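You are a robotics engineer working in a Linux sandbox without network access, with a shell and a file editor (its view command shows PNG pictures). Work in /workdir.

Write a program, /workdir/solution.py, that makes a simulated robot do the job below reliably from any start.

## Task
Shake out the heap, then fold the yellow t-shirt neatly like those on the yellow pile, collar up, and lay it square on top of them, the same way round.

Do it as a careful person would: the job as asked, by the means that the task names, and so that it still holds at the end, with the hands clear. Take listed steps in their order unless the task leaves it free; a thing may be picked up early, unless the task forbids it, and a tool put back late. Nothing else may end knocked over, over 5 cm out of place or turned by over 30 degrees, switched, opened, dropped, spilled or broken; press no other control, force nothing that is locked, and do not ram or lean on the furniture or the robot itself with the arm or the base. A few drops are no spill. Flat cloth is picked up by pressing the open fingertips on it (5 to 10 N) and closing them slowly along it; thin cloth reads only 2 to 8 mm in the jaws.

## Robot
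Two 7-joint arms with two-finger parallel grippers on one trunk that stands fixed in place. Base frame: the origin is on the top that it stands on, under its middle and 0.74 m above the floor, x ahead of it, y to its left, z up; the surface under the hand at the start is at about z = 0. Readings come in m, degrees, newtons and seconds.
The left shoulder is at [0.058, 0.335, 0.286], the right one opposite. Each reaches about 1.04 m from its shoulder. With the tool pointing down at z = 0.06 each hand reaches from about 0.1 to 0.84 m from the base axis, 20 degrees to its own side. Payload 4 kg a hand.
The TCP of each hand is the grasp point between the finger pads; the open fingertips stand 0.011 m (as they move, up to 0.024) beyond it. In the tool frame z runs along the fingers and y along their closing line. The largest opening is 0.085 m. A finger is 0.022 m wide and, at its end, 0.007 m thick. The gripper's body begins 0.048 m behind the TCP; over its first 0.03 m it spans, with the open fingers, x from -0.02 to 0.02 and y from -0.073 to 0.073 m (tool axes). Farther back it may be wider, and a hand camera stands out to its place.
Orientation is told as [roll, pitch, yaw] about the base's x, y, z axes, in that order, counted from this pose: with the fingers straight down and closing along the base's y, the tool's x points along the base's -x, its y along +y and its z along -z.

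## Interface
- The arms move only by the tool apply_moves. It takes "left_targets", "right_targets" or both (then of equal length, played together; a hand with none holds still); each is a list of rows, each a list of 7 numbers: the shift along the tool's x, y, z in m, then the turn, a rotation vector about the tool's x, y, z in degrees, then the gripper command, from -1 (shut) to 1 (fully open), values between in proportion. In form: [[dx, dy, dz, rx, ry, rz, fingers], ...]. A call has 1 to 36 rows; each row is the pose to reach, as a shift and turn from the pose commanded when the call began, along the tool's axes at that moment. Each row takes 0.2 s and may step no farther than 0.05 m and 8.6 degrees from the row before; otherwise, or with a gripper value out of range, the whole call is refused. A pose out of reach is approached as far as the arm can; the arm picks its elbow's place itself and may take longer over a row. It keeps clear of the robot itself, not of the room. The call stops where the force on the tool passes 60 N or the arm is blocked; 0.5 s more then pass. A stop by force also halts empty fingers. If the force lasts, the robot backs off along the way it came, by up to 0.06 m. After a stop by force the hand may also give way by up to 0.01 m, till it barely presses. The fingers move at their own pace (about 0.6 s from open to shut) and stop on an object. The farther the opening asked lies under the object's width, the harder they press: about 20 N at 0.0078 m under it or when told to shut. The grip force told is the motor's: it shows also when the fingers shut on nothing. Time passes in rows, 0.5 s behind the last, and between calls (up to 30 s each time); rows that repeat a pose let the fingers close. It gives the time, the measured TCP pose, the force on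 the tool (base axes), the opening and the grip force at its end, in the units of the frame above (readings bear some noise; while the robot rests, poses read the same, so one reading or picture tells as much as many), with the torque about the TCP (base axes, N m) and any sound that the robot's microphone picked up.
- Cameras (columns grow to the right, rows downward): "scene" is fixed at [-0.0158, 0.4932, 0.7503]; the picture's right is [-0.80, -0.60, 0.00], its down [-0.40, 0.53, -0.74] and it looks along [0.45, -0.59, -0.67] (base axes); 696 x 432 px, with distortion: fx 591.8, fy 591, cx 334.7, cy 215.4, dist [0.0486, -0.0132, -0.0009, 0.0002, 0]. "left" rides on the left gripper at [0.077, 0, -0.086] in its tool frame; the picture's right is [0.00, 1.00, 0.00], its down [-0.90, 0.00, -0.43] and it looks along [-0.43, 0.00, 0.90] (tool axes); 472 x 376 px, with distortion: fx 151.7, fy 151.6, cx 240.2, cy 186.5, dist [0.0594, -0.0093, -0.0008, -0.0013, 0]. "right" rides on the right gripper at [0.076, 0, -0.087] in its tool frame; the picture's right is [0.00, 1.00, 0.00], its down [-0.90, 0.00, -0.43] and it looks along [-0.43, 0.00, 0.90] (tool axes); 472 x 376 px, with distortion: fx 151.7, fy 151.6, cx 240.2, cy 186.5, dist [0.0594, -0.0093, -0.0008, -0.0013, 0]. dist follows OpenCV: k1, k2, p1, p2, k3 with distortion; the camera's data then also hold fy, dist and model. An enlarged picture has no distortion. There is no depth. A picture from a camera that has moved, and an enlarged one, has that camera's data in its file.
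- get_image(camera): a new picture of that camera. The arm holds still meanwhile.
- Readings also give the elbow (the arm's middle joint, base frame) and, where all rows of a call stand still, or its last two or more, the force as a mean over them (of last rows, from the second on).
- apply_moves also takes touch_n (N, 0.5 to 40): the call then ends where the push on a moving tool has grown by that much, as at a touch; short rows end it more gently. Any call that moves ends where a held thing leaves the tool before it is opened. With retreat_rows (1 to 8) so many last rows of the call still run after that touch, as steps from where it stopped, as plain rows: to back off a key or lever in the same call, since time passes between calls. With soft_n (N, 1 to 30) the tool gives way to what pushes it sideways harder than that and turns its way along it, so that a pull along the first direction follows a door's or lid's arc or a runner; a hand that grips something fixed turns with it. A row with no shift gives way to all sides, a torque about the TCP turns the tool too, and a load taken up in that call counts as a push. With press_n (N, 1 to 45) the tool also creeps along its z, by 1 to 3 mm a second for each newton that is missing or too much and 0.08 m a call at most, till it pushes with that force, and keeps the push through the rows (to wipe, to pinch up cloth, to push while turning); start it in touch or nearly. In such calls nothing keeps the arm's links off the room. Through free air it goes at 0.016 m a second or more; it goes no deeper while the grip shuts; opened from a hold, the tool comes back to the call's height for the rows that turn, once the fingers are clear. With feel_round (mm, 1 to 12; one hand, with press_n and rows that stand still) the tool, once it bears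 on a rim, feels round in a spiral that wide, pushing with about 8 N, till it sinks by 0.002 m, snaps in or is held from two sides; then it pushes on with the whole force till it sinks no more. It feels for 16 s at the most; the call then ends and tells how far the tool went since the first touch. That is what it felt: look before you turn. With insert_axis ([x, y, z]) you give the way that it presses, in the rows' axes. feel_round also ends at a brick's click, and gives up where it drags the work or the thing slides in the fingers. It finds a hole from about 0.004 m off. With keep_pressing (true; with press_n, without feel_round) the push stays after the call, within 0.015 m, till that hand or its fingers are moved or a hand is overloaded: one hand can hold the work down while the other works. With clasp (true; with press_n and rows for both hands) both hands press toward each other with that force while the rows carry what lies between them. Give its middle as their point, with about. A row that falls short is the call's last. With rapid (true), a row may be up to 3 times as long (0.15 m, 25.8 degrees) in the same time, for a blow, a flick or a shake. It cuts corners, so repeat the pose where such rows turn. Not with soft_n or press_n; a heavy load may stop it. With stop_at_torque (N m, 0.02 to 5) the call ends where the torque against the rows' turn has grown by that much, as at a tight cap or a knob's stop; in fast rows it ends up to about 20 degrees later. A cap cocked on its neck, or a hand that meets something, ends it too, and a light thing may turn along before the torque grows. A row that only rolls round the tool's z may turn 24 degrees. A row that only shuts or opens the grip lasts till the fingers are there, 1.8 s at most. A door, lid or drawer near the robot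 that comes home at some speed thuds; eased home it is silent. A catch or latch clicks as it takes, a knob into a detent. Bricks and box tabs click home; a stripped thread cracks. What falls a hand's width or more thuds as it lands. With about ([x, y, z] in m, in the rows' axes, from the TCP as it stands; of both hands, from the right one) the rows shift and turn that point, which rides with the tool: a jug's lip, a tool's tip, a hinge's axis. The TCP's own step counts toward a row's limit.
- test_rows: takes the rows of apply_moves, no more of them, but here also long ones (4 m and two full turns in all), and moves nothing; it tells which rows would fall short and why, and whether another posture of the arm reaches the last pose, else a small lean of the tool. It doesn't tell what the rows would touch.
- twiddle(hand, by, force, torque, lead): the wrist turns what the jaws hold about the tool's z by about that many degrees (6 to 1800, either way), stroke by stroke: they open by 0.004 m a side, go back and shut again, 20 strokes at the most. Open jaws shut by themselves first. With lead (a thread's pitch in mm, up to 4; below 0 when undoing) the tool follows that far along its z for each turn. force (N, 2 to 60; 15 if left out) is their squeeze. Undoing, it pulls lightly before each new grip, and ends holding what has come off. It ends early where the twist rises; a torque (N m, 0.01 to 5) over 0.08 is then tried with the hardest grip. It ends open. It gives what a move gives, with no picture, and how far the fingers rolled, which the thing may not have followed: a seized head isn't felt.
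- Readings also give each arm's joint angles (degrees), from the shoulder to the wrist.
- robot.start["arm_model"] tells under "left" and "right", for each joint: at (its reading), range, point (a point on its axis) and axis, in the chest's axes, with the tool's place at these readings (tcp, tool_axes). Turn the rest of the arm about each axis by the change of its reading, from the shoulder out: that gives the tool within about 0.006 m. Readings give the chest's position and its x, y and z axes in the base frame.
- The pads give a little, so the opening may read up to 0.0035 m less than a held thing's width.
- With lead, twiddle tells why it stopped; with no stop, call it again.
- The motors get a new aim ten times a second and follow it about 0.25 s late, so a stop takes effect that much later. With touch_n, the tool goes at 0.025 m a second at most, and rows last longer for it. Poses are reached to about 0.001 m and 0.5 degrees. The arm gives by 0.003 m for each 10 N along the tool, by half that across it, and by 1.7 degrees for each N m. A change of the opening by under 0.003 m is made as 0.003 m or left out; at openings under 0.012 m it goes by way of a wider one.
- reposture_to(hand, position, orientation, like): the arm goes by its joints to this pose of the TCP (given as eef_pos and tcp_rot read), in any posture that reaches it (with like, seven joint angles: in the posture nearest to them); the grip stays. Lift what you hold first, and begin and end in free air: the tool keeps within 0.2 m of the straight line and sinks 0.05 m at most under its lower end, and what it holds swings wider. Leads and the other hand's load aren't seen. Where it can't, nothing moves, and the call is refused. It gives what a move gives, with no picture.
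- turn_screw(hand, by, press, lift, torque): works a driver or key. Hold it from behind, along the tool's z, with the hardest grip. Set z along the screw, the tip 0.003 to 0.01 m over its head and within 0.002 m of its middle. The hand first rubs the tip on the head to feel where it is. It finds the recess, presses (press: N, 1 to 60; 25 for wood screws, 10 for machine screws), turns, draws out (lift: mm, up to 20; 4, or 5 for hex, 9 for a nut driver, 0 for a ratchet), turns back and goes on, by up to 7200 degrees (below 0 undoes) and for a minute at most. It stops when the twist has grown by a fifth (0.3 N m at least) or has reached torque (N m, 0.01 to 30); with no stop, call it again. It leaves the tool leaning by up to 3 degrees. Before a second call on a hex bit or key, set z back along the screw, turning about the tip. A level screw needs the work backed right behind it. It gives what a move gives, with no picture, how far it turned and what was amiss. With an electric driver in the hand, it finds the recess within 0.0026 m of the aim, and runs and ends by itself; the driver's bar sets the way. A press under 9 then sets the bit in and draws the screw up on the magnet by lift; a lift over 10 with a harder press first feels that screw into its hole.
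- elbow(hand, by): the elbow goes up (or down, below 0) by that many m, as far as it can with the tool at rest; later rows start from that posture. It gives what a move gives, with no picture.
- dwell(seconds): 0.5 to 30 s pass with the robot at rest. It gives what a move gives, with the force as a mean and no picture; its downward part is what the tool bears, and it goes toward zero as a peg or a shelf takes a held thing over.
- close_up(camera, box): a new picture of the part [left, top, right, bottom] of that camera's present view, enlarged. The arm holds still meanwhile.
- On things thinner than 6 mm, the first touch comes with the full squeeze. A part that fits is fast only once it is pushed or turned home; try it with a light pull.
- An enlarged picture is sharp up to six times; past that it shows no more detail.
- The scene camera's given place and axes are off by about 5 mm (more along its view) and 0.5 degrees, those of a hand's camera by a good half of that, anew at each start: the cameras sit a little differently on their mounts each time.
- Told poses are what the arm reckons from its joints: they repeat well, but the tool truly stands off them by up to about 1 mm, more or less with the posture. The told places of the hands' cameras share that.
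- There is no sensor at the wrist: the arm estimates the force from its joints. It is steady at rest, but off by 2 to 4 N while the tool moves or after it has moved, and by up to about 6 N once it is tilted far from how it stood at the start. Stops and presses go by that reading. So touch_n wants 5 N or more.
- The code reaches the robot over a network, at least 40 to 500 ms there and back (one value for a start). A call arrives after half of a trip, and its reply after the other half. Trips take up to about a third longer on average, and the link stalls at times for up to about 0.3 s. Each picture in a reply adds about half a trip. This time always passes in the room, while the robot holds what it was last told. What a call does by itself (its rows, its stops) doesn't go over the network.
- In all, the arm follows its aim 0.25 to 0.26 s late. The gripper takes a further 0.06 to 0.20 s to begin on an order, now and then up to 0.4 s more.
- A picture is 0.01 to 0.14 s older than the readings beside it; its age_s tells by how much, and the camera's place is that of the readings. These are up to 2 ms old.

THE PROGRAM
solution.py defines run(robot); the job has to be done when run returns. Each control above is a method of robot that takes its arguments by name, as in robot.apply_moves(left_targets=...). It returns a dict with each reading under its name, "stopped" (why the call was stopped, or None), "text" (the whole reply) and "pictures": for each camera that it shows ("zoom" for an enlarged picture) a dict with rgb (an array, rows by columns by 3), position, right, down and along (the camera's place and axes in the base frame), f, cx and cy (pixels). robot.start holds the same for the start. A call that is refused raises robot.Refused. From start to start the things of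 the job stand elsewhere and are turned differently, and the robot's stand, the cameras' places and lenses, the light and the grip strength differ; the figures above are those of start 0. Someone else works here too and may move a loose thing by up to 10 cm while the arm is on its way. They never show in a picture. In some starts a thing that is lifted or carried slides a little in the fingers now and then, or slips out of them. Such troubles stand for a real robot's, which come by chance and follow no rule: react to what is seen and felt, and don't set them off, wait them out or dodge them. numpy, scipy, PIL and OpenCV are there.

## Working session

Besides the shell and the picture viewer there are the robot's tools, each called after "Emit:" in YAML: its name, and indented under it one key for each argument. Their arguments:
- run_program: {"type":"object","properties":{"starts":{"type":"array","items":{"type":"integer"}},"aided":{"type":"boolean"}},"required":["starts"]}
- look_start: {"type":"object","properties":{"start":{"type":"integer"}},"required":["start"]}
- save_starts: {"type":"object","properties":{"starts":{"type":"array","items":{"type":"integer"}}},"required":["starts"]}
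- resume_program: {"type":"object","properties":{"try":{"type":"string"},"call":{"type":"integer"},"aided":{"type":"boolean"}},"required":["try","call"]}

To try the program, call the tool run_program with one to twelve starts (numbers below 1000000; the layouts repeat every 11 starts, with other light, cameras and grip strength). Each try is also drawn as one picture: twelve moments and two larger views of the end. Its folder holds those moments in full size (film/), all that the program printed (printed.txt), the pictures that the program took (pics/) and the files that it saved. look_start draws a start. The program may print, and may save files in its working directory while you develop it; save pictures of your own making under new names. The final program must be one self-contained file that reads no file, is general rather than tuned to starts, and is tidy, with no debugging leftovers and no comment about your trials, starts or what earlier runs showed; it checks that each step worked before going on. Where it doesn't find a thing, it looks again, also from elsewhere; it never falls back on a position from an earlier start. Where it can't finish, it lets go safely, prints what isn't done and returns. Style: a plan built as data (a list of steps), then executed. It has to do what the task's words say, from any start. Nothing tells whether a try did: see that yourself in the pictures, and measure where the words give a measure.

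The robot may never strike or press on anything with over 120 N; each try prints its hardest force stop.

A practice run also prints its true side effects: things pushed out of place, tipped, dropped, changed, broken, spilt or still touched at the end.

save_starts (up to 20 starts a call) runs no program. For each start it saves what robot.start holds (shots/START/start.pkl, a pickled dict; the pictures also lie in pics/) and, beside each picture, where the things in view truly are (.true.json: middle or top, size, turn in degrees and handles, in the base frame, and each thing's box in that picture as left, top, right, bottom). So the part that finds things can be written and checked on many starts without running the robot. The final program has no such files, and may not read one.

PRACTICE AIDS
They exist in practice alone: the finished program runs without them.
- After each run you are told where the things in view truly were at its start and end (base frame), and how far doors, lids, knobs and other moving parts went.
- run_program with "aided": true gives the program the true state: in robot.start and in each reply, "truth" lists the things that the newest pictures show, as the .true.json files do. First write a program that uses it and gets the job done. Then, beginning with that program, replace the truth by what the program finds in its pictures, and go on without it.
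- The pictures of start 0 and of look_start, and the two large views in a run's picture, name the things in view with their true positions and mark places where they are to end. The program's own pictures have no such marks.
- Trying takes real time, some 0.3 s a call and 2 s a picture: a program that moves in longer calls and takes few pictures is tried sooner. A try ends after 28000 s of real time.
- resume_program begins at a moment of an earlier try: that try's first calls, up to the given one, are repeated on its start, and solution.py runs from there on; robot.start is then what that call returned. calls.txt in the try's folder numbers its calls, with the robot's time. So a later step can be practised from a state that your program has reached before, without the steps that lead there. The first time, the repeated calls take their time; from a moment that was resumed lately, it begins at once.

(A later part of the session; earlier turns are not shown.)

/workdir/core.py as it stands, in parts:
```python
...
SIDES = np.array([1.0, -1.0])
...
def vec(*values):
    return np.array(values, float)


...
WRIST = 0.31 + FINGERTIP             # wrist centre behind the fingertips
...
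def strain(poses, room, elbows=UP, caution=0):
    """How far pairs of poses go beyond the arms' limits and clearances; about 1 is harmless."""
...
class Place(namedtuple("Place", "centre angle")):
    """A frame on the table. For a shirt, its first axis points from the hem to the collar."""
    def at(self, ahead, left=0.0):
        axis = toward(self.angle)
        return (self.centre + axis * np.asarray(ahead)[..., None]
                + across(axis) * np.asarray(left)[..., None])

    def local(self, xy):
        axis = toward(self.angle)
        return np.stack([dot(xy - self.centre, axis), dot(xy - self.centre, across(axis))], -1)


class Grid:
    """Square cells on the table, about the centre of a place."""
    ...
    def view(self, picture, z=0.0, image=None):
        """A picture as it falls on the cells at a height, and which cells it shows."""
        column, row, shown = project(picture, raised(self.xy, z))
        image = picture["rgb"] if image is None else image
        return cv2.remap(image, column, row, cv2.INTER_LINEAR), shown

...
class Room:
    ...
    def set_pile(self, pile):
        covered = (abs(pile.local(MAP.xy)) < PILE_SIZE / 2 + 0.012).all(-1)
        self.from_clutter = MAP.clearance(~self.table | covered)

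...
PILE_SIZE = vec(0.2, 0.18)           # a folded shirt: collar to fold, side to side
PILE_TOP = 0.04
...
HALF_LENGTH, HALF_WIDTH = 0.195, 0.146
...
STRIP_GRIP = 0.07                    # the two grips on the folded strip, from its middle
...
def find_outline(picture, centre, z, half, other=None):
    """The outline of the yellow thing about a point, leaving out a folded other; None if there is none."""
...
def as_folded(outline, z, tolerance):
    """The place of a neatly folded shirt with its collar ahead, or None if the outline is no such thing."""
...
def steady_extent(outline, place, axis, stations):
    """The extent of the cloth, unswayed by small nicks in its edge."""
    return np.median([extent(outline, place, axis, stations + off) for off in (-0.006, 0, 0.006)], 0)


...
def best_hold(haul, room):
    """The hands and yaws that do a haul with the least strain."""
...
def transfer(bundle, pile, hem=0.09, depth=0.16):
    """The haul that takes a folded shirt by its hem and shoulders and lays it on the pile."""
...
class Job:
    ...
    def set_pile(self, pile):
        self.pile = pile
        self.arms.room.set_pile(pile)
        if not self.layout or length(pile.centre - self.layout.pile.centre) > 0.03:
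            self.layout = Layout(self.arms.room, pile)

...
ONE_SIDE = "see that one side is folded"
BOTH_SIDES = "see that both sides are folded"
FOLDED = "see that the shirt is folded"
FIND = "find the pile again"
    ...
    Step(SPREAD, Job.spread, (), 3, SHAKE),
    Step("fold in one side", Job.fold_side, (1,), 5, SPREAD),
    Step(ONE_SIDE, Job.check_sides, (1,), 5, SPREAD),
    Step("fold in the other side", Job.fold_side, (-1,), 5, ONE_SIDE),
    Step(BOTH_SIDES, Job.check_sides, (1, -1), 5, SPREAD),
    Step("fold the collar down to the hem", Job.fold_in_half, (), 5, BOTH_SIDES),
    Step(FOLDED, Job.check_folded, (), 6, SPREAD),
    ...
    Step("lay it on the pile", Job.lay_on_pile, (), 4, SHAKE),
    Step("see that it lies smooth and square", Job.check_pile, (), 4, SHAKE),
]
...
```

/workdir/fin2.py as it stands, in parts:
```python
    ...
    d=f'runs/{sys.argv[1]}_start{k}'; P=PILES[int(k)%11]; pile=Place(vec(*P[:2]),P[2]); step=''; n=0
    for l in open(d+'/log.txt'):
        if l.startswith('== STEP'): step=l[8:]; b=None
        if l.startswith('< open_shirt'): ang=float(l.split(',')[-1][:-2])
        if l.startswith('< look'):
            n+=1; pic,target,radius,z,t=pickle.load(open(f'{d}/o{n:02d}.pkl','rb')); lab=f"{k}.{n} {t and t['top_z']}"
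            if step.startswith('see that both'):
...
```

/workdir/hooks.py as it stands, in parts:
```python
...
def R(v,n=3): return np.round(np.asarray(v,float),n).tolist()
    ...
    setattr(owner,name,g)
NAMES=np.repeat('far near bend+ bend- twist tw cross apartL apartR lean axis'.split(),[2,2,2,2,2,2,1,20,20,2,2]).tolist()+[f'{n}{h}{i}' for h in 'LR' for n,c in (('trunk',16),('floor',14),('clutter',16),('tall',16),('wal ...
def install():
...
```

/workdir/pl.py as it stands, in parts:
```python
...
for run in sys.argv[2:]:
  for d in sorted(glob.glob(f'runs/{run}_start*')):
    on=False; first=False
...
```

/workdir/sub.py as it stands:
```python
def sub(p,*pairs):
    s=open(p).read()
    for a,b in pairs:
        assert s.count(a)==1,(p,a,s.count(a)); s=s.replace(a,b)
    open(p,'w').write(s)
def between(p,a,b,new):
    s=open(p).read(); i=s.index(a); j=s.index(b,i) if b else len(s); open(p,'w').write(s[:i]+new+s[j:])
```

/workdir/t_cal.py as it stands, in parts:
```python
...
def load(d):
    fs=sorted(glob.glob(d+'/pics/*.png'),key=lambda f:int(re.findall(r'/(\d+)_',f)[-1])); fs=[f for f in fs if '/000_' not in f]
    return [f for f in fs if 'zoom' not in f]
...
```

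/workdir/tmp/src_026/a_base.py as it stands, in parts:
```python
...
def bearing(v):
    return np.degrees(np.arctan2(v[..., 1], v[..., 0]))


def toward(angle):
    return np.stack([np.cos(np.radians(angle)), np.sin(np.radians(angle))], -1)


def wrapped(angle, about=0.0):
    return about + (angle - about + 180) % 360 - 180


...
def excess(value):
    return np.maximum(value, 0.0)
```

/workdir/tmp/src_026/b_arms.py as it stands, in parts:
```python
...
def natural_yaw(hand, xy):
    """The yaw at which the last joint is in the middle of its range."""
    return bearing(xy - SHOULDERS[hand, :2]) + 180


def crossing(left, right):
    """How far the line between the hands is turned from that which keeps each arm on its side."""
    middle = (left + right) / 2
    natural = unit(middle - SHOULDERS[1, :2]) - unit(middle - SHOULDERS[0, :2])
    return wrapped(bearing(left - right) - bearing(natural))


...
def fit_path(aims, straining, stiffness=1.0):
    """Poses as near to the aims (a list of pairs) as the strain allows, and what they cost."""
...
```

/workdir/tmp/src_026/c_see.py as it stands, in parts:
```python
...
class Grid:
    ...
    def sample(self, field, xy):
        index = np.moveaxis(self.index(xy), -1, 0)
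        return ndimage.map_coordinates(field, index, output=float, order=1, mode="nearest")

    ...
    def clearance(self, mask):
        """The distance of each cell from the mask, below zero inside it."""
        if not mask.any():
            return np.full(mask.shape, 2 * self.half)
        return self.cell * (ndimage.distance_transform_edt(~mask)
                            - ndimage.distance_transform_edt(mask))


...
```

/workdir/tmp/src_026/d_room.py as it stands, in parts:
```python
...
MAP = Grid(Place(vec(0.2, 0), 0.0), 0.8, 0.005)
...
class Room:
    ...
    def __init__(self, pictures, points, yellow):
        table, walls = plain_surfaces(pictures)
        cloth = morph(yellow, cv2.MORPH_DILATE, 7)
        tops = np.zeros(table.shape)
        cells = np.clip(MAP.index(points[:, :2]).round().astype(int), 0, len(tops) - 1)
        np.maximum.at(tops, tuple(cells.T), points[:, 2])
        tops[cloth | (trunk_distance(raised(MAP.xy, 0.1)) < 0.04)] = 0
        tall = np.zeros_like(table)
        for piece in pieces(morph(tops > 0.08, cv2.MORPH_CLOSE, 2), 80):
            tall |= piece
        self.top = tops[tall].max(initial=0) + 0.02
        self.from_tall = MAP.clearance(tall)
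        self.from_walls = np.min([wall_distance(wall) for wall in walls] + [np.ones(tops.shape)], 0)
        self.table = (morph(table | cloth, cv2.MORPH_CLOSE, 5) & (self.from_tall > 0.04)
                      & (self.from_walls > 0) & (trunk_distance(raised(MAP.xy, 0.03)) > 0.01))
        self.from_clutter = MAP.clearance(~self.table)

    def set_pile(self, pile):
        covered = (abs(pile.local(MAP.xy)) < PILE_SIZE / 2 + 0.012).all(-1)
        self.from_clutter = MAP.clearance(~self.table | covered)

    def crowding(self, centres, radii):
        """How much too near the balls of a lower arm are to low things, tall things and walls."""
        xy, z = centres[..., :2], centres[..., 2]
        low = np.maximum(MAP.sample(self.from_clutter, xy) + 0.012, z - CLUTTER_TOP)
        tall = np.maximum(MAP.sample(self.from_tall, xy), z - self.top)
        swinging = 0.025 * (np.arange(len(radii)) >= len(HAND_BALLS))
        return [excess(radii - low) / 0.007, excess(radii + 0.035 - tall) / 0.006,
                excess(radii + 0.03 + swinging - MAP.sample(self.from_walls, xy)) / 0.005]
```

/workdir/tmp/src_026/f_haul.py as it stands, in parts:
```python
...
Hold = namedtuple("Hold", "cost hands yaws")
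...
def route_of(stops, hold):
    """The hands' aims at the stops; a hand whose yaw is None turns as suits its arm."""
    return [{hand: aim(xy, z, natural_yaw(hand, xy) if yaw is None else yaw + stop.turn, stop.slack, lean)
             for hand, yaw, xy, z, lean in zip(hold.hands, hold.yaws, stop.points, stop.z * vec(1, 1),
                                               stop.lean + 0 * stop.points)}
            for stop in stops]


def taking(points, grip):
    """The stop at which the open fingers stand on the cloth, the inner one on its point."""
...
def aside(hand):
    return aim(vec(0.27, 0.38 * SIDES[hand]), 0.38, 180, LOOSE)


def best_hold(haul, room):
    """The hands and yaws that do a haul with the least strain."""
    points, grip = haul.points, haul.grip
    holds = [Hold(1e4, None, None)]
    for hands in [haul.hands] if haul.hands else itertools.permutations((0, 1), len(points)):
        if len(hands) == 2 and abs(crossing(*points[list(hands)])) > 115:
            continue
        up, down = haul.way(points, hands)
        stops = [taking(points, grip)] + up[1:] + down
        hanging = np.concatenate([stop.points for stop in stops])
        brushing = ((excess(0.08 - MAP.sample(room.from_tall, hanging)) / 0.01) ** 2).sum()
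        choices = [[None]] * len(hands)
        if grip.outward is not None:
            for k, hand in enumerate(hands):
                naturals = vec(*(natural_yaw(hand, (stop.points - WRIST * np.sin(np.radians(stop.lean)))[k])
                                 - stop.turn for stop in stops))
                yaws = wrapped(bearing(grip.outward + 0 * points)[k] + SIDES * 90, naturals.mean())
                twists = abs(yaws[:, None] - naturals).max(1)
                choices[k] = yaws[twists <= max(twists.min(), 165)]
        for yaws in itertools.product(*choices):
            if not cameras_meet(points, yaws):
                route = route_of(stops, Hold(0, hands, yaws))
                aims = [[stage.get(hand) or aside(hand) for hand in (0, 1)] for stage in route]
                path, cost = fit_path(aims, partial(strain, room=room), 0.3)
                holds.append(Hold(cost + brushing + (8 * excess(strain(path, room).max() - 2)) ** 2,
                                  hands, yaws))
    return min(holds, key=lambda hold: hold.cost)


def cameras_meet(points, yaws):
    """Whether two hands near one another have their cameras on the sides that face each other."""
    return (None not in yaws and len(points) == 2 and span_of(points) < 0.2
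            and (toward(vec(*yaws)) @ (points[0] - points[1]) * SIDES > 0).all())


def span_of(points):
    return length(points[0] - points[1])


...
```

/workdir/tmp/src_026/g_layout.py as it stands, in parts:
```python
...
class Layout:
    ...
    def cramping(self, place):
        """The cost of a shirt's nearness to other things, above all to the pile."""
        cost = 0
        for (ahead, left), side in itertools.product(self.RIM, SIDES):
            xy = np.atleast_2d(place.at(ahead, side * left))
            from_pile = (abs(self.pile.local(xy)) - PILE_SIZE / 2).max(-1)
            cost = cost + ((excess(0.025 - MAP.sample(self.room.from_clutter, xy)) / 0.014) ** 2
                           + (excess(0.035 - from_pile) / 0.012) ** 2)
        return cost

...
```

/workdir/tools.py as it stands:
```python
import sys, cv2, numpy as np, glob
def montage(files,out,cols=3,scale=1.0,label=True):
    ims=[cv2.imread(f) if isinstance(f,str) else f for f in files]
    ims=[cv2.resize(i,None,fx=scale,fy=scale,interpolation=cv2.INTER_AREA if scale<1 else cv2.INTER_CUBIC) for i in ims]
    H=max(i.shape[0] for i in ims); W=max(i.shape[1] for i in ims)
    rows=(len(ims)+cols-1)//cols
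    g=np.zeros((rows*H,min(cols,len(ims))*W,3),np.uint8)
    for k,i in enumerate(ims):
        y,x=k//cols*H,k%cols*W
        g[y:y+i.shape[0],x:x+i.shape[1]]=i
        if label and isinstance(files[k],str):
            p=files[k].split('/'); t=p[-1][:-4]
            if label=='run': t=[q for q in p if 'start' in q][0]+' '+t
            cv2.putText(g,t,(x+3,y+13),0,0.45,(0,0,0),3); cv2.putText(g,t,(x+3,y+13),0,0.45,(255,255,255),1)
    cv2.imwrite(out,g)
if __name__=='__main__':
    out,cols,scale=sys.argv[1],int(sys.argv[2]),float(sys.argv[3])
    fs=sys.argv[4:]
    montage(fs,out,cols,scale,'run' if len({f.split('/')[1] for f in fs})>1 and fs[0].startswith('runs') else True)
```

View /workdir/tmp/m.png

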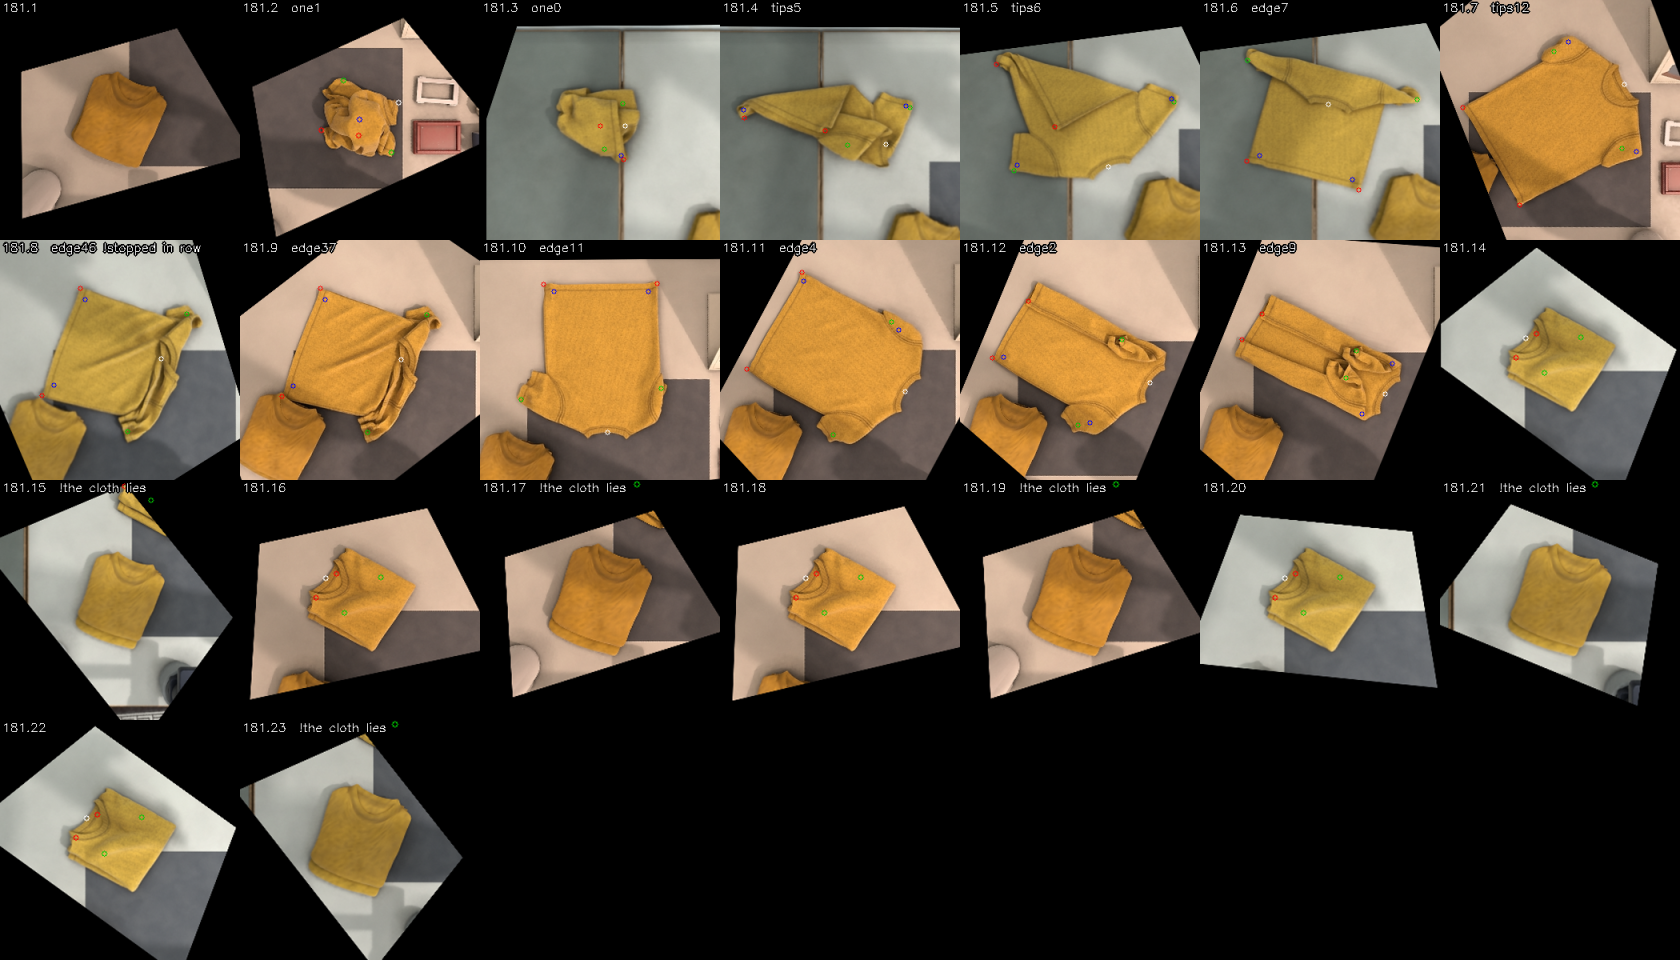

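```bash
cd /workdir && export OMP_NUM_THREADS=1 OPENBLAS_NUM_THREADS=1 && cat > t_x.py <<'EOF'
import pickle,core,hooks
from core import *
room,pile,c,layout=pickle.load(open('runs/026_start181/room.pkl','rb'))
print(pile,[(hooks.fmt(p),round(f)) for p,f in zip(layout.places,layout.flat[0]) if f<300])
b=Place(vec(.481,.044),60)
fit=core.fit_path
def fit2(aims,straining,stiffness=1.0):
    path,c=fit(aims,straining,stiffness)
    s=strain(path,room); k,i=np.unravel_index(s.argmax(),s.shape)
    print('   cost',round(c),'strain',round(s.max(),1),hooks.NAMES[i],i,'at',k,'of',len(path),hooks.R(path[k],2))
    return path,c
core.fit_path=fit2
for p in (pile,Place(vec(.208,.148),-20),Place(vec(.221,.147),-21)):
    room.set_pile(p); print(p); print(best_hold(transfer(b,p),room))
EOF
python3 t_x.py
cat > t_sl.py <<'EOF'
"""flat look | strip | bundle | final for each attempt"""
import sys,glob,pickle,re
from core import *
from tools import montage
PILES={0:(.256,.16,8),4:(.172,.154,3),5:(.232,.144,-22),6:(.312,.201,12),7:(.373,.265,31),8:(.315,.254,20),10:(.361,.22,7),1:(.244,.489,-29),9:(.176,.514,-6),2:(.138,.107,-59),3:(.159,.14,-39)}
S=210; ims=[]
def cut(pic,q,z,label,half):
    g=Grid(q,half,half/140); im=np.ascontiguousarray(g.view(pic,z)[0][::-1,::-1,::-1]); im=cv2.resize(im,(S,S),interpolation=cv2.INTER_AREA)
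    cv2.putText(im,label,(2,14),0,.45,(0,0,0),3);cv2.putText(im,label,(2,14),0,.45,(255,255,255),1); return im
for run in sys.argv[1].split(','):
  for k in sys.argv[2:] or [d.split('start')[1] for d in sorted(glob.glob(f'runs/{run}_start*'))]:
    d=f'runs/{run}_start{k}'; P=PILES[int(k)%11]; pile=Place(vec(*P[:2]),P[2]); step=''; n=0; row=[]
    def flush():
        global row
        if len(row)>1: ims.extend((row+[np.zeros((S,S,3),'u1')]*4)[:4])
        row=[]
    for l in open(d+'/log.txt'):
        if l.startswith('< open_shirt'): v=[float(x) for x in re.findall(r'-?\d+\.?\d*',l)]; sh=Place(vec(*v[:2]),v[2])
        if l.startswith('== STEP'):
            step=l[8:]; seen=0
            if step.startswith('fold in one'):
                flush(); o=find_outline(pic,target,z,.39,pile); p=sh.local(o.points)
                a=[((p[:,1]*s>HALF_WIDTH+.004)&(p[:,0]>.03)).sum()*4e-6*1e4 for s in SIDES]
                row=[cut(pic,sh,.005,f'{k}.{n} {a[0]:.0f} {a[1]:.0f}',.24)]
        if l.startswith('< look'):
            n+=1; pic,target,radius,z,t=pickle.load(open(f'{d}/o{n:02d}.pkl','rb')); lab=f"{k}.{n} {t and t['top_z']}"; seen+=1
            if len(row)==1 and step.startswith(('see that both','fold in the other')): row.append(cut(pic,sh,.008,lab,.21))
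            elif len(row)==2 and step.startswith(('see that the shirt is f','fold the collar')): row.append(cut(pic,Place(sh.at(-.1),sh.angle+180),.015,lab,.14))
            elif len(row)==3 and step.startswith(('see that it lies','lay the')): row.append(cut(pic,pile,.055,lab,.14))
    flush()
montage(ims,'tmp/m.png',8,1)
EOF
python3 t_sl.py 026
```

```text
Place(centre=array([0.22920859, 0.14287606]), angle=-22.543052673339844) [('P([0.45, -0.07],30)', 113), ('P([0.45, -0.09],45)', 115), ('P([0.43, -0.06],240)', 27), ('P([0.49, -0.07],180)', 38), ('P([0.51, 0.02],255)', 68), ('P([0.51, 0.02],270)', 79), ('P([0.37, -0.13],210)', 39), ('P([0.49, -0.05],165)', 58), ('P([0.51, -0.04],105)', 75), ('P([0.35, -0.11],225)', 34), ('P([0.39, -0.11],300)', 126), ('P([0.51, -0.01],120)', 90), ('P([0.49, 0.02],60)', 89), ('P([0.48, -0.07],15)', 212), ('P([0.49, -0.02],150)', 74), ('P([0.5, -0.01],135)', 86), ('P([0.51, 0.12],285)', 118), ('P([0.51, -0.03],195)', 86)]
Place(centre=array([0.22920859, 0.14287606]), angle=-22.543052673339844)
   cost 4 strain 0.1 apartL 19 at 0 of 9 [[0.45, 0.13, 0.01, 150.3, 1.27, -8.78], [0.57, 0.06, 0.01, 149.05, -7.55, -3.53]]
Hold(cost=np.float64(4.438193499450856), hands=(0, 1), yaws=(np.float64(150.0), np.float64(150.0)))
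Place(centre=array([0.208, 0.148]), angle=-20)
   cost 4 strain 0.1 apartL 19 at 0 of 9 [[0.45, 0.13, 0.01, 150.3, 1.27, -8.78], [0.57, 0.06, 0.01, 149.05, -7.55, -3.53]]
Hold(cost=np.float64(4.436152360128504), hands=(0, 1), yaws=(np.float64(150.0), np.float64(150.0)))
Place(centre=array([0.221, 0.147]), angle=-21)
   cost 4 strain 0.1 apartL 19 at 0 of 9 [[0.45, 0.13, 0.01, 150.3, 1.27, -8.78], [0.57, 0.06, 0.01, 149.05, -7.55, -3.53]]
Hold(cost=np.float64(4.442746406507493), hands=(0, 1), yaws=(np.float64(150.0), np.float64(150.0)))
```

View /workdir/tmp/m.png

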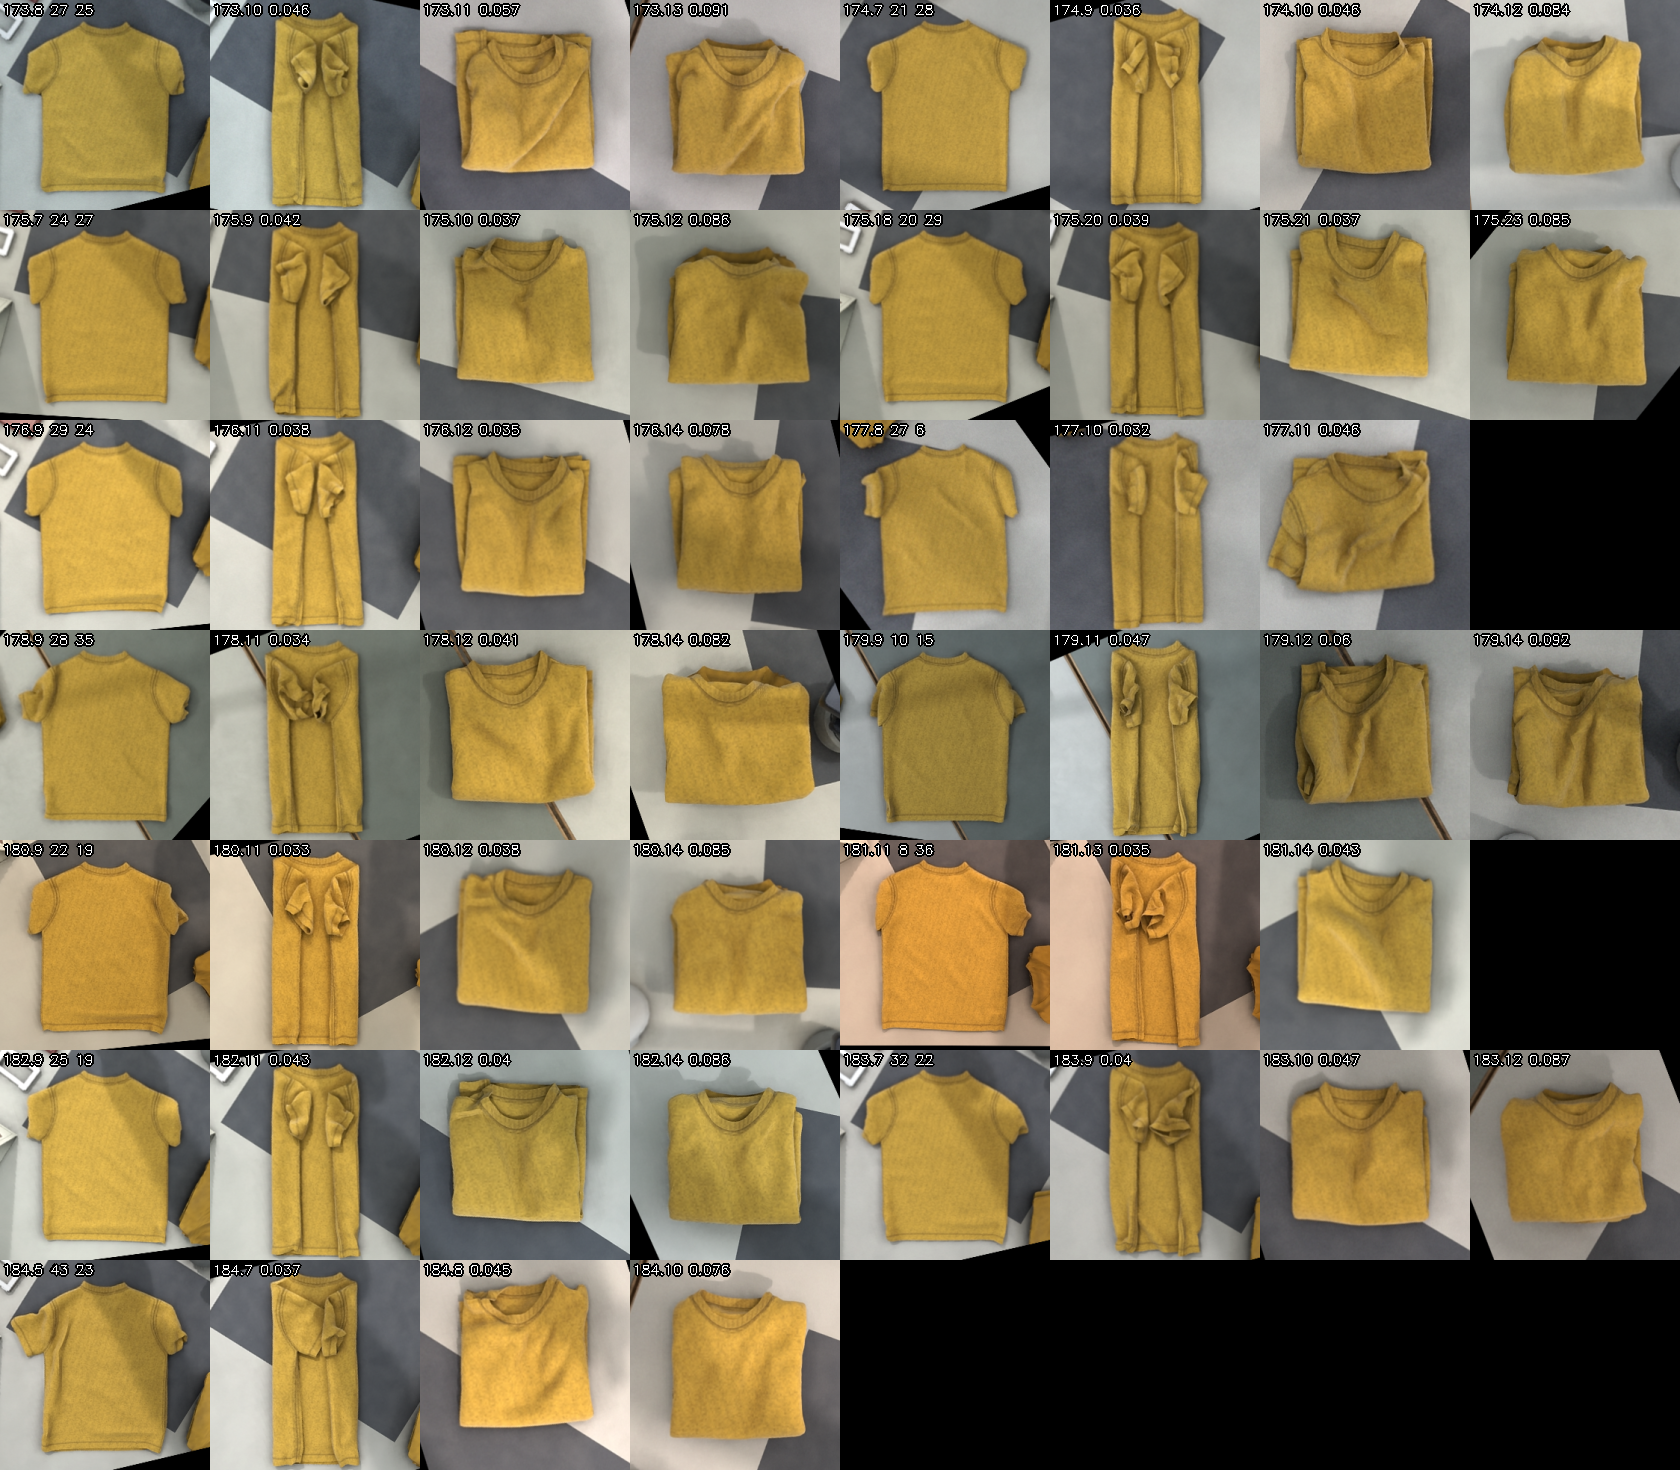

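```bash
cd /workdir && cat e1.py; cat > t_x.py <<'EOF'
import pickle,core,hooks
from core import *
room,pile,c,layout=pickle.load(open('runs/026_start181/room.pkl','rb'))
pic,target,radius,z,t=pickle.load(open('runs/026_start181/o14.pkl','rb'))
o=find_outline(pic,target,z,radius+.1,pile); b=as_folded(o,.02,.03)
hem=steady_extent(o,b,0,SIDES*STRIP_GRIP)[:,1]; print(b,hem)
fit=core.fit_path
def fit2(aims,straining,stiffness=1.0):
    path,c=fit(aims,straining,stiffness)
    s=strain(path,room); k,i=np.unravel_index(s.argmax(),s.shape)
    print('   cost',round(c),'strain',round(s.max(),1),hooks.NAMES[i],i,'at',k,'of',len(path),hooks.R(path[k],2))
    return path,c
core.fit_path=fit2
for p in (pile,Place(vec(.208,.148),-20),Place(vec(.208,.148),-20.2)):
    room.set_pile(p); print(p); print(best_hold(transfer(b,p,hem),room))
EOF
python3 t_x.py; sed -n 330,362p runs/026_start181/log.txt | grep -E "as_folded|look O"
```

```text
import sys; sys.path.insert(0,'/workdir')
import core, hooks, traceback
from core import *
from hooks import log, STATE
hooks.install(); hooks.LIMIT[0]=55*60
GR={'A':(.026,.036,0,.6),'B':(.016,.028,0,.6),'C':(.02,.036,18,.25),'D':(.012,.036,18,.1)}
def cat(drag,mu=.6,L=.37):
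    out=[]
    for l in (0,.05,.1,.16,.25):
        s=L-l; a=max(mu*l,1e-5); out.append((l+a*np.arcsinh(s/a)+drag*min(1,l/.16),np.hypot(s,a)-a))
    out+= [(L+drag,.014),(L+drag+.02,.012)]
    o=np.array(out); o[:,0]=o[-1,0]-o[:,0]; o[0,1]+=.02; return o
LAY={'1':(np.array([(.42,.39),(.137,.117),(0,.012)]),1),'2':(cat(.02),1),'3':(cat(.09),1),
     '4':(np.array([(.42,.39),(.42,.22),(.2,.2),(.1,.1),(.03,.014),(0,.012)]),1),'5':(cat(.05),2.6),'6':(np.array([(.3,.39),(.42,.3),(.4,.2),(.2,.16),(.03,.014),(0,.012)]),1)}
def relay(job,outline,place,goal,hands,flip,g,l,lean,shake):
    arms=job.arms; bite,op,ln,still=GR[g]; st=SIDES*(HALF_WIDTH-.022)
    pts=place.at(extent(outline,place,0,st)[:,0]+bite,st+SIDES*.006)
    h=by_hem(pts,place,goal,hands,flip); h=h._replace(grip=Grip(h.grip.outward,op,ln,still=still))
    haul,hold,up,down=job.take([h]); w=[arms.width(k) for k in (0,1)]
    arms.carry(up,hold); span=min(arms.stretch(.285),.28)
    if shake: arms.shake(hold.hands)
    path,speed=LAY[l]; inward=toward(goal.angle); end=widened(down,span)[-1].points
    stops=[Stop(end+inward*x,z,up[-1].turn,inward*lean*np.clip(1-z/.25,0,1),LAYING if z<.02 else CARRYING) for x,z in path]
    arms.carry(stops[:1],hold,rest=3)
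    if speed>1:
        p,_=arms.plan(route_of(stops[1:],hold),0); d=np.r_[0,np.cumsum(length(np.diff(p[...,:3],axis=0)).max(-1)+1e-6)]
        arms.play(interp1d(d,p,axis=0)(np.linspace(0,d[-1],6)[1:]),rapid=True)
    else: arms.carry(stops[1:],hold)
    job.left_at=arms.gripped(hold); job.centre=goal.centre; arms.let_go(hold.hands)
    return w,span
def run(robot):
    try:
        job=Job(hooks.Spy(robot)); job.survey(); job.shake_out(); rng=np.random.default_rng(hooks.START); idx=[66,70,71,77,81,82,88,92,93,99,103,104].index(hooks.START)
        goal=Place(vec(.505,.03),255.); n=0; areas=[]; tag=None
        for _ in range(20):
            outline=job.look(); place=find_hem(outline)
            if tag: log('VAR',STATE['n'],*tag); tag=None
            if place:
                face=face_of(outline,place)
                if n>=6 and face==0 or n>=9: break
                hands,flip=min((((1,0),False),((0,1),True)),key=lambda c:best_hold(by_hem(hem_corners(outline,place),place,goal,*c),job.arms.room).cost)
                if n>=6: _,goal,hands,flip=job.layout.next_lay(place,face)
                g='ABCD'[(idx+n)%4]; l='123456'[(idx//2+n)%6] if n<6 else '2'; lean=[32,10,32,50][rng.integers(4)]; shake=int(rng.integers(3)>0)
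                try: tag=(g,l,lean,shake,*relay(job,outline,place,goal,hands,flip,g,l,lean,shake))
                except Trouble as e: log('VARFAIL',g,l,e); job.put_down()
                n+=1; continue
            far = outline.inside(outline.farthest(length(outline.edge - job.left_at.mean(0))))
            tips = vec(*(outline.inside(tip) for tip in next_tips(outline, job.left_at)))
            if len(job.left_at) == 1 and span_of(tips) < 0.39: job.lift_and_lay(job.by_one([far]), job.by_one(tips))
            else: job.lift_and_lay([by_tips(tips, outline.centre, job.layout.zone)], job.by_one(tips))
        job.shirt,job.outline=place,outline
        job.fold_side(1); job.fold_side(-1); job.fold_in_half(); job.find_pile_again(); job.lay_on_pile()
    except Exception as e: hooks.log(traceback.format_exc()); print('CRASH',repr(e)[:80])
Place(centre=array([0.48084378, 0.04371721]), angle=60.25511169433594) [0.0843436  0.08087064]
Place(centre=array([0.22920859, 0.14287606]), angle=-22.543052673339844)
Hold(cost=10000.0, hands=None, yaws=None)
Place(centre=array([0.208, 0.148]), angle=-20)
Hold(cost=10000.0, hands=None, yaws=None)
Place(centre=array([0.208, 0.148]), angle=-20.2)
Hold(cost=10000.0, hands=None, yaws=None)
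< look O([0.479, 0.039],0.0328,True)
< as_folded P([0.48, 0.043],61)
< look O([0.208, 0.149],0.0337,True)
< as_folded P([0.209, 0.15],-21)
```

```bash
cd /workdir && cat >> t_x.py <<'EOF'
for h in (0.09,hem):
  haul=transfer(b,pile,h); points,grip=haul.points,haul.grip
  for hands in ((0,1),(1,0)):
    print(h,hands,crossing(*points[list(hands)]))
    up, down = haul.way(points, hands); stops = [taking(points, grip)] + up[1:] + down
    for k, hand in enumerate(hands):
        naturals = vec(*(natural_yaw(hand, (stop.points - WRIST * np.sin(np.radians(stop.lean)))[k]) - stop.turn for stop in stops))
        yaws = wrapped(bearing(grip.outward + 0 * points)[k] + SIDES * 90, naturals.mean())
        print('  ',hand,naturals.round(),yaws,abs(yaws[:, None] - naturals).max(1))
EOF
python3 t_x.py | tail -12
```

```text
   1 [231. 228. 198. 167. 136. 105.  75.  48.  22.  -3. -28. -52. -42. -42.
 -49. -52.] [150.25511169 -29.74488831] [202.33766576 260.25769021]
   0 [ 156.  142.  118.   93.   67.   39.    9.  -22.  -54.  -84. -113. -140.
 -147. -147. -142. -140.] [150.25511169 -29.74488831] [296.80846469 185.36514561]
[0.0843436  0.08087064] (0, 1) 53.44124144277265
   0 [157. 139. 172. 205. 235. 232. 232. 234. 235.] [150.25511169 330.25511169] [ 84.54750662 191.36502912]
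   1 [219. 213. 241. 271. 303. 316. 316. 306. 303.] [150.25511169 330.25511169] [165.41295137 116.98448053]
[0.0843436  0.08087064] (1, 0) -126.55875855722735
   1 [230. 228. 198. 168. 136. 105.  76.  48.  22.  -3. -27. -52. -41. -41.
 -49. -52.] [150.25511169 -29.74488831] [201.85156523 260.17201238]
   0 [ 155.  141.  117.   92.   66.   38.    9.  -22.  -54.  -85. -114. -141.
 -147. -147. -142. -141.] [150.25511169 -29.74488831] [297.37731764 184.47251396]
```

```bash
cd /workdir && for k in 173 174 175 176 179 180 182 183; do echo $k $(grep -B14 -m1 "== STEP fold in one" runs/026_start$k/log.txt | grep -E "^  #|STEP" | cut -c1-42 | tail -3 | tr '\n' ' '); done; tail -3 runs/026_start174/calls.txt; grep -n -E "^ *(6[0-9]|7[0-9]|8[0-9]|9[0-9])\b" runs/026_start175/calls.txt | head -50 | cut -c1-80; ls shots | tr '\n' ' '
```

```text
173 #113 apply 22 t303.6 (3s) l [0.27,0.37 #115 truth [[0.442, 0.159, 0.009], [0.57 == STEP fold in one side t 303.6
174 #95 apply 17 t219.0 (4s) l [0.349,0.28 #97 truth [[0.618, 0.129, 0.002], [0.375 == STEP fold in one side t 219.0
175 #89 apply 1 t220.7 (1s) l [0.27,0.378, #91 truth [[0.56, 0.117, 0.002], [0.627, == STEP fold in one side t 220.7
176 #119 apply 11 t283.1 (3s) l [0.271,0.3 #121 truth [[0.477, 0.085, 0.01], [0.599 == STEP fold in one side t 283.1
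179 #118 apply 15 t306.9 (4s) l [0.399,0.2 #120 truth [[0.69, 0.0, 0.002], [0.436, == STEP fold in one side t 306.9
180 #118 apply 8 t299.3 (2s) l [0.27,0.38, #120 truth [[0.39, 0.183, 0.004], [0.622 == STEP fold in one side t 299.3
182 #122 apply 21 t302.8 (3s) l [0.269,0.3 #124 truth [[0.45, 0.132, 0.002], [0.586 == STEP fold in one side t 302.8
183 #87 apply 10 t203.6 (4s) l [0.271,0.38 #89 truth [[0.46, 0.146, 0.009], [0.577, == STEP fold in one side t 203.6
144 322.1 s apply_moves
145 322.3 s get_image
146 322.4 s close_up
60:60 151.2 s apply_moves
61:61 152.5 s apply_moves
62:62 153.7 s apply_moves
63:63 155.2 s elbow
64:64 157.2 s apply_moves
65:65 160.0 s apply_moves
66:66 164.3 s apply_moves
67:67 165.4 s apply_moves
68:68 166.4 s apply_moves
69:69 168.2 s apply_moves
70:70 172.0 s apply_moves
71:71 174.9 s apply_moves
72:72 176.9 s elbow
73:73 180.1 s apply_moves
74:74 182.0 s apply_moves
75:75 183.4 s apply_moves
76:76 187.4 s apply_moves
77:77 187.5 s get_image
78:78 187.6 s close_up
79:79 194.1 s apply_moves
80:80 196.9 s apply_moves
81:81 201.5 s apply_moves
82:82 202.5 s apply_moves
83:83 203.5 s apply_moves
84:84 206.1 s apply_moves
85:85 211.2 s apply_moves
86:86 212.4 s apply_moves
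87:87 214.5 s apply_moves
88:88 219.8 s apply_moves
89:89 220.7 s apply_moves
90:90 220.7 s get_image
91:91 220.8 s close_up
92:92 226.7 s apply_moves
93:93 229.5 s apply_moves
94:94 231.9 s apply_moves
95:95 233.1 s apply_moves
96:96 234.5 s apply_moves
97:97 238.4 s apply_moves
98:98 238.5 s get_image
99:99 238.6 s close_up
0 1 10 2 3 4 5 6 7 8 9 
```

```bash
cd /workdir && cat > ed.py <<'EOF'
from sub import *
between('src/f_haul.py',"        choices = [[None]] * len(hands)\n","def cameras_meet",'''        for yaws in grip_yaws(stops, grip, hands):
            route = route_of(stops, Hold(0, hands, yaws))
            aims = [[stage.get(hand) or aside(hand) for hand in (0, 1)] for stage in route]
            path, cost = fit_path(aims, partial(strain, room=room), 0.3)
            holds.append(Hold(cost + brushing + (8 * excess(strain(path, room).max() - 2)) ** 2,
                              hands, yaws))
    return min(holds, key=lambda hold: hold.cost)


def grip_yaws(stops, grip, hands):
    """The ways round in which the hands can take a grip without winding up their wrists."""
    if grip.outward is None:
        return [(None,) * len(hands)]
    points = stops[0].points
    naturals = vec(*([natural_yaw(hand, xy) - stop.turn
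                      for hand, xy in zip(hands, stop.points - WRIST * np.sin(np.radians(stop.lean)))]
                     for stop in stops))
    choices = [wrapped(bearing(grip.outward) + 90 * vec(*senses), naturals.mean(0))
               for senses in itertools.product(SIDES, repeat=len(hands))]
    choices = [yaws for yaws in choices if not cameras_meet(points, yaws)]
    twists = [abs(yaws - naturals).max() for yaws in choices]
    return [yaws for yaws, twist in zip(choices, twists) if twist <= max(min(twists) + 15, 165)]


''')
sub('src/f_haul.py',('''    return (None not in yaws and len(points) == 2 and span_of(points) < 0.2
            and (toward(vec(*yaws)) @ (points[0] - points[1]) * SIDES > 0).all())''','''    return (len(points) == 2 and span_of(points) < 0.2
            and (toward(yaws) @ (points[0] - points[1]) * SIDES > 0).all())'''))
sub('src/d_room.py',('''        self.from_clutter = MAP.clearance(~self.table)

    def set_pile(self, pile):
        covered = (abs(pile.local(MAP.xy)) < PILE_SIZE / 2 + 0.012).all(-1)
        self.from_clutter = MAP.clearance(~self.table | covered)
''','''        self.from_clutter = MAP.clearance(~self.table)
        self.from_pile = np.ones(tops.shape)

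    def set_pile(self, pile):
        self.from_pile = (abs(pile.local(MAP.xy)) - PILE_SIZE / 2).max(-1)
        self.from_clutter = MAP.clearance(~self.table | (self.from_pile < 0.012))
'''),
('''low things, tall things and walls."""
        xy, z = centres[..., :2], centres[..., 2]
''','''low things, the pile, tall things and walls."""
        xy, z = centres[..., :2], centres[..., 2]
        pile = np.maximum(MAP.sample(self.from_pile, xy) - 0.007, z - PILE_TOP)
'''),
('''        return [excess(radii - low) / 0.007, excess(radii + 0.035 - tall) / 0.006,
''','''        return [excess(radii - low) / 0.007, excess(radii - pile) / 0.002, excess(radii + 0.035 - tall) / 0.006,
'''))
sub('src/g_layout.py',('''            from_pile = (abs(self.pile.local(xy)) - PILE_SIZE / 2).max(-1)
''',''),('excess(0.035 - from_pile)','excess(0.035 - MAP.sample(self.room.from_pile, xy))'))
sub('hooks.py',("('clutter',16),","('clutter',16),('pile',16),"))
EOF
python3 ed.py && sed -n 48,82p src/f_haul.py && ./build.sh && python3 t_x.py | head -12
```

```text
    """The hands and yaws that do a haul with the least strain."""
    points, grip = haul.points, haul.grip
    holds = [Hold(1e4, None, None)]
    for hands in [haul.hands] if haul.hands else itertools.permutations((0, 1), len(points)):
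        if len(hands) == 2 and abs(crossing(*points[list(hands)])) > 115:
            continue
        up, down = haul.way(points, hands)
        stops = [taking(points, grip)] + up[1:] + down
        hanging = np.concatenate([stop.points for stop in stops])
        brushing = ((excess(0.08 - MAP.sample(room.from_tall, hanging)) / 0.01) ** 2).sum()
        for yaws in grip_yaws(stops, grip, hands):
            route = route_of(stops, Hold(0, hands, yaws))
            aims = [[stage.get(hand) or aside(hand) for hand in (0, 1)] for stage in route]
            path, cost = fit_path(aims, partial(strain, room=room), 0.3)
            holds.append(Hold(cost + brushing + (8 * excess(strain(path, room).max() - 2)) ** 2,
                              hands, yaws))
    return min(holds, key=lambda hold: hold.cost)


def grip_yaws(stops, grip, hands):
    """The ways round in which the hands can take a grip without winding up their wrists."""
    if grip.outward is None:
        return [(None,) * len(hands)]
    points = stops[0].points
    naturals = vec(*([natural_yaw(hand, xy) - stop.turn
                      for hand, xy in zip(hands, stop.points - WRIST * np.sin(np.radians(stop.lean)))]
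                     for stop in stops))
    choices = [wrapped(bearing(grip.outward) + 90 * vec(*senses), naturals.mean(0))
               for senses in itertools.product(SIDES, repeat=len(hands))]
    choices = [yaws for yaws in choices if not cameras_meet(points, yaws)]
    twists = [abs(yaws - naturals).max() for yaws in choices]
    return [yaws for yaws, twist in zip(choices, twists) if twist <= max(min(twists) + 15, 165)]


def cameras_meet(points, yaws):
Place(centre=array([0.48084378, 0.04371721]), angle=60.25511169433594) [0.0843436  0.08087064]
Place(centre=array([0.22920859, 0.14287606]), angle=-22.543052673339844)
   cost 4 strain 0.1 apartL 19 at 0 of 9 [[0.45, 0.12, 0.01, 151.25, 0.79, -8.43], [0.57, 0.05, 0.01, 149.46, -8.07, -3.35]]
Hold(cost=np.float64(4.31459374936822), hands=(0, 1), yaws=array([150.25511169, 150.25511169]))
Place(centre=array([0.208, 0.148]), angle=-20)
   cost 4 strain 0.1 apartL 19 at 0 of 9 [[0.45, 0.12, 0.01, 151.25, 0.69, -8.38], [0.57, 0.05, 0.01, 149.43, -8.16, -3.3]]
Hold(cost=np.float64(4.310318727237073), hands=(0, 1), yaws=array([150.25511169, 150.25511169]))
Place(centre=array([0.208, 0.148]), angle=-20.2)
   cost 4 strain 0.1 apartL 19 at 0 of 9 [[0.45, 0.12, 0.01, 151.25, 0.69, -8.38], [0.57, 0.05, 0.01, 149.43, -8.16, -3.3]]
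Hold(cost=np.float64(4.314100942673692), hands=(0, 1), yaws=array([150.25511169, 150.25511169]))
0.09 (0, 1) 54.34130953768289
   0 [157. 140. 173. 205. 235. 233. 233. 234. 235.] [150.25511169 330.25511169] [ 84.6098146  190.65799628]
```

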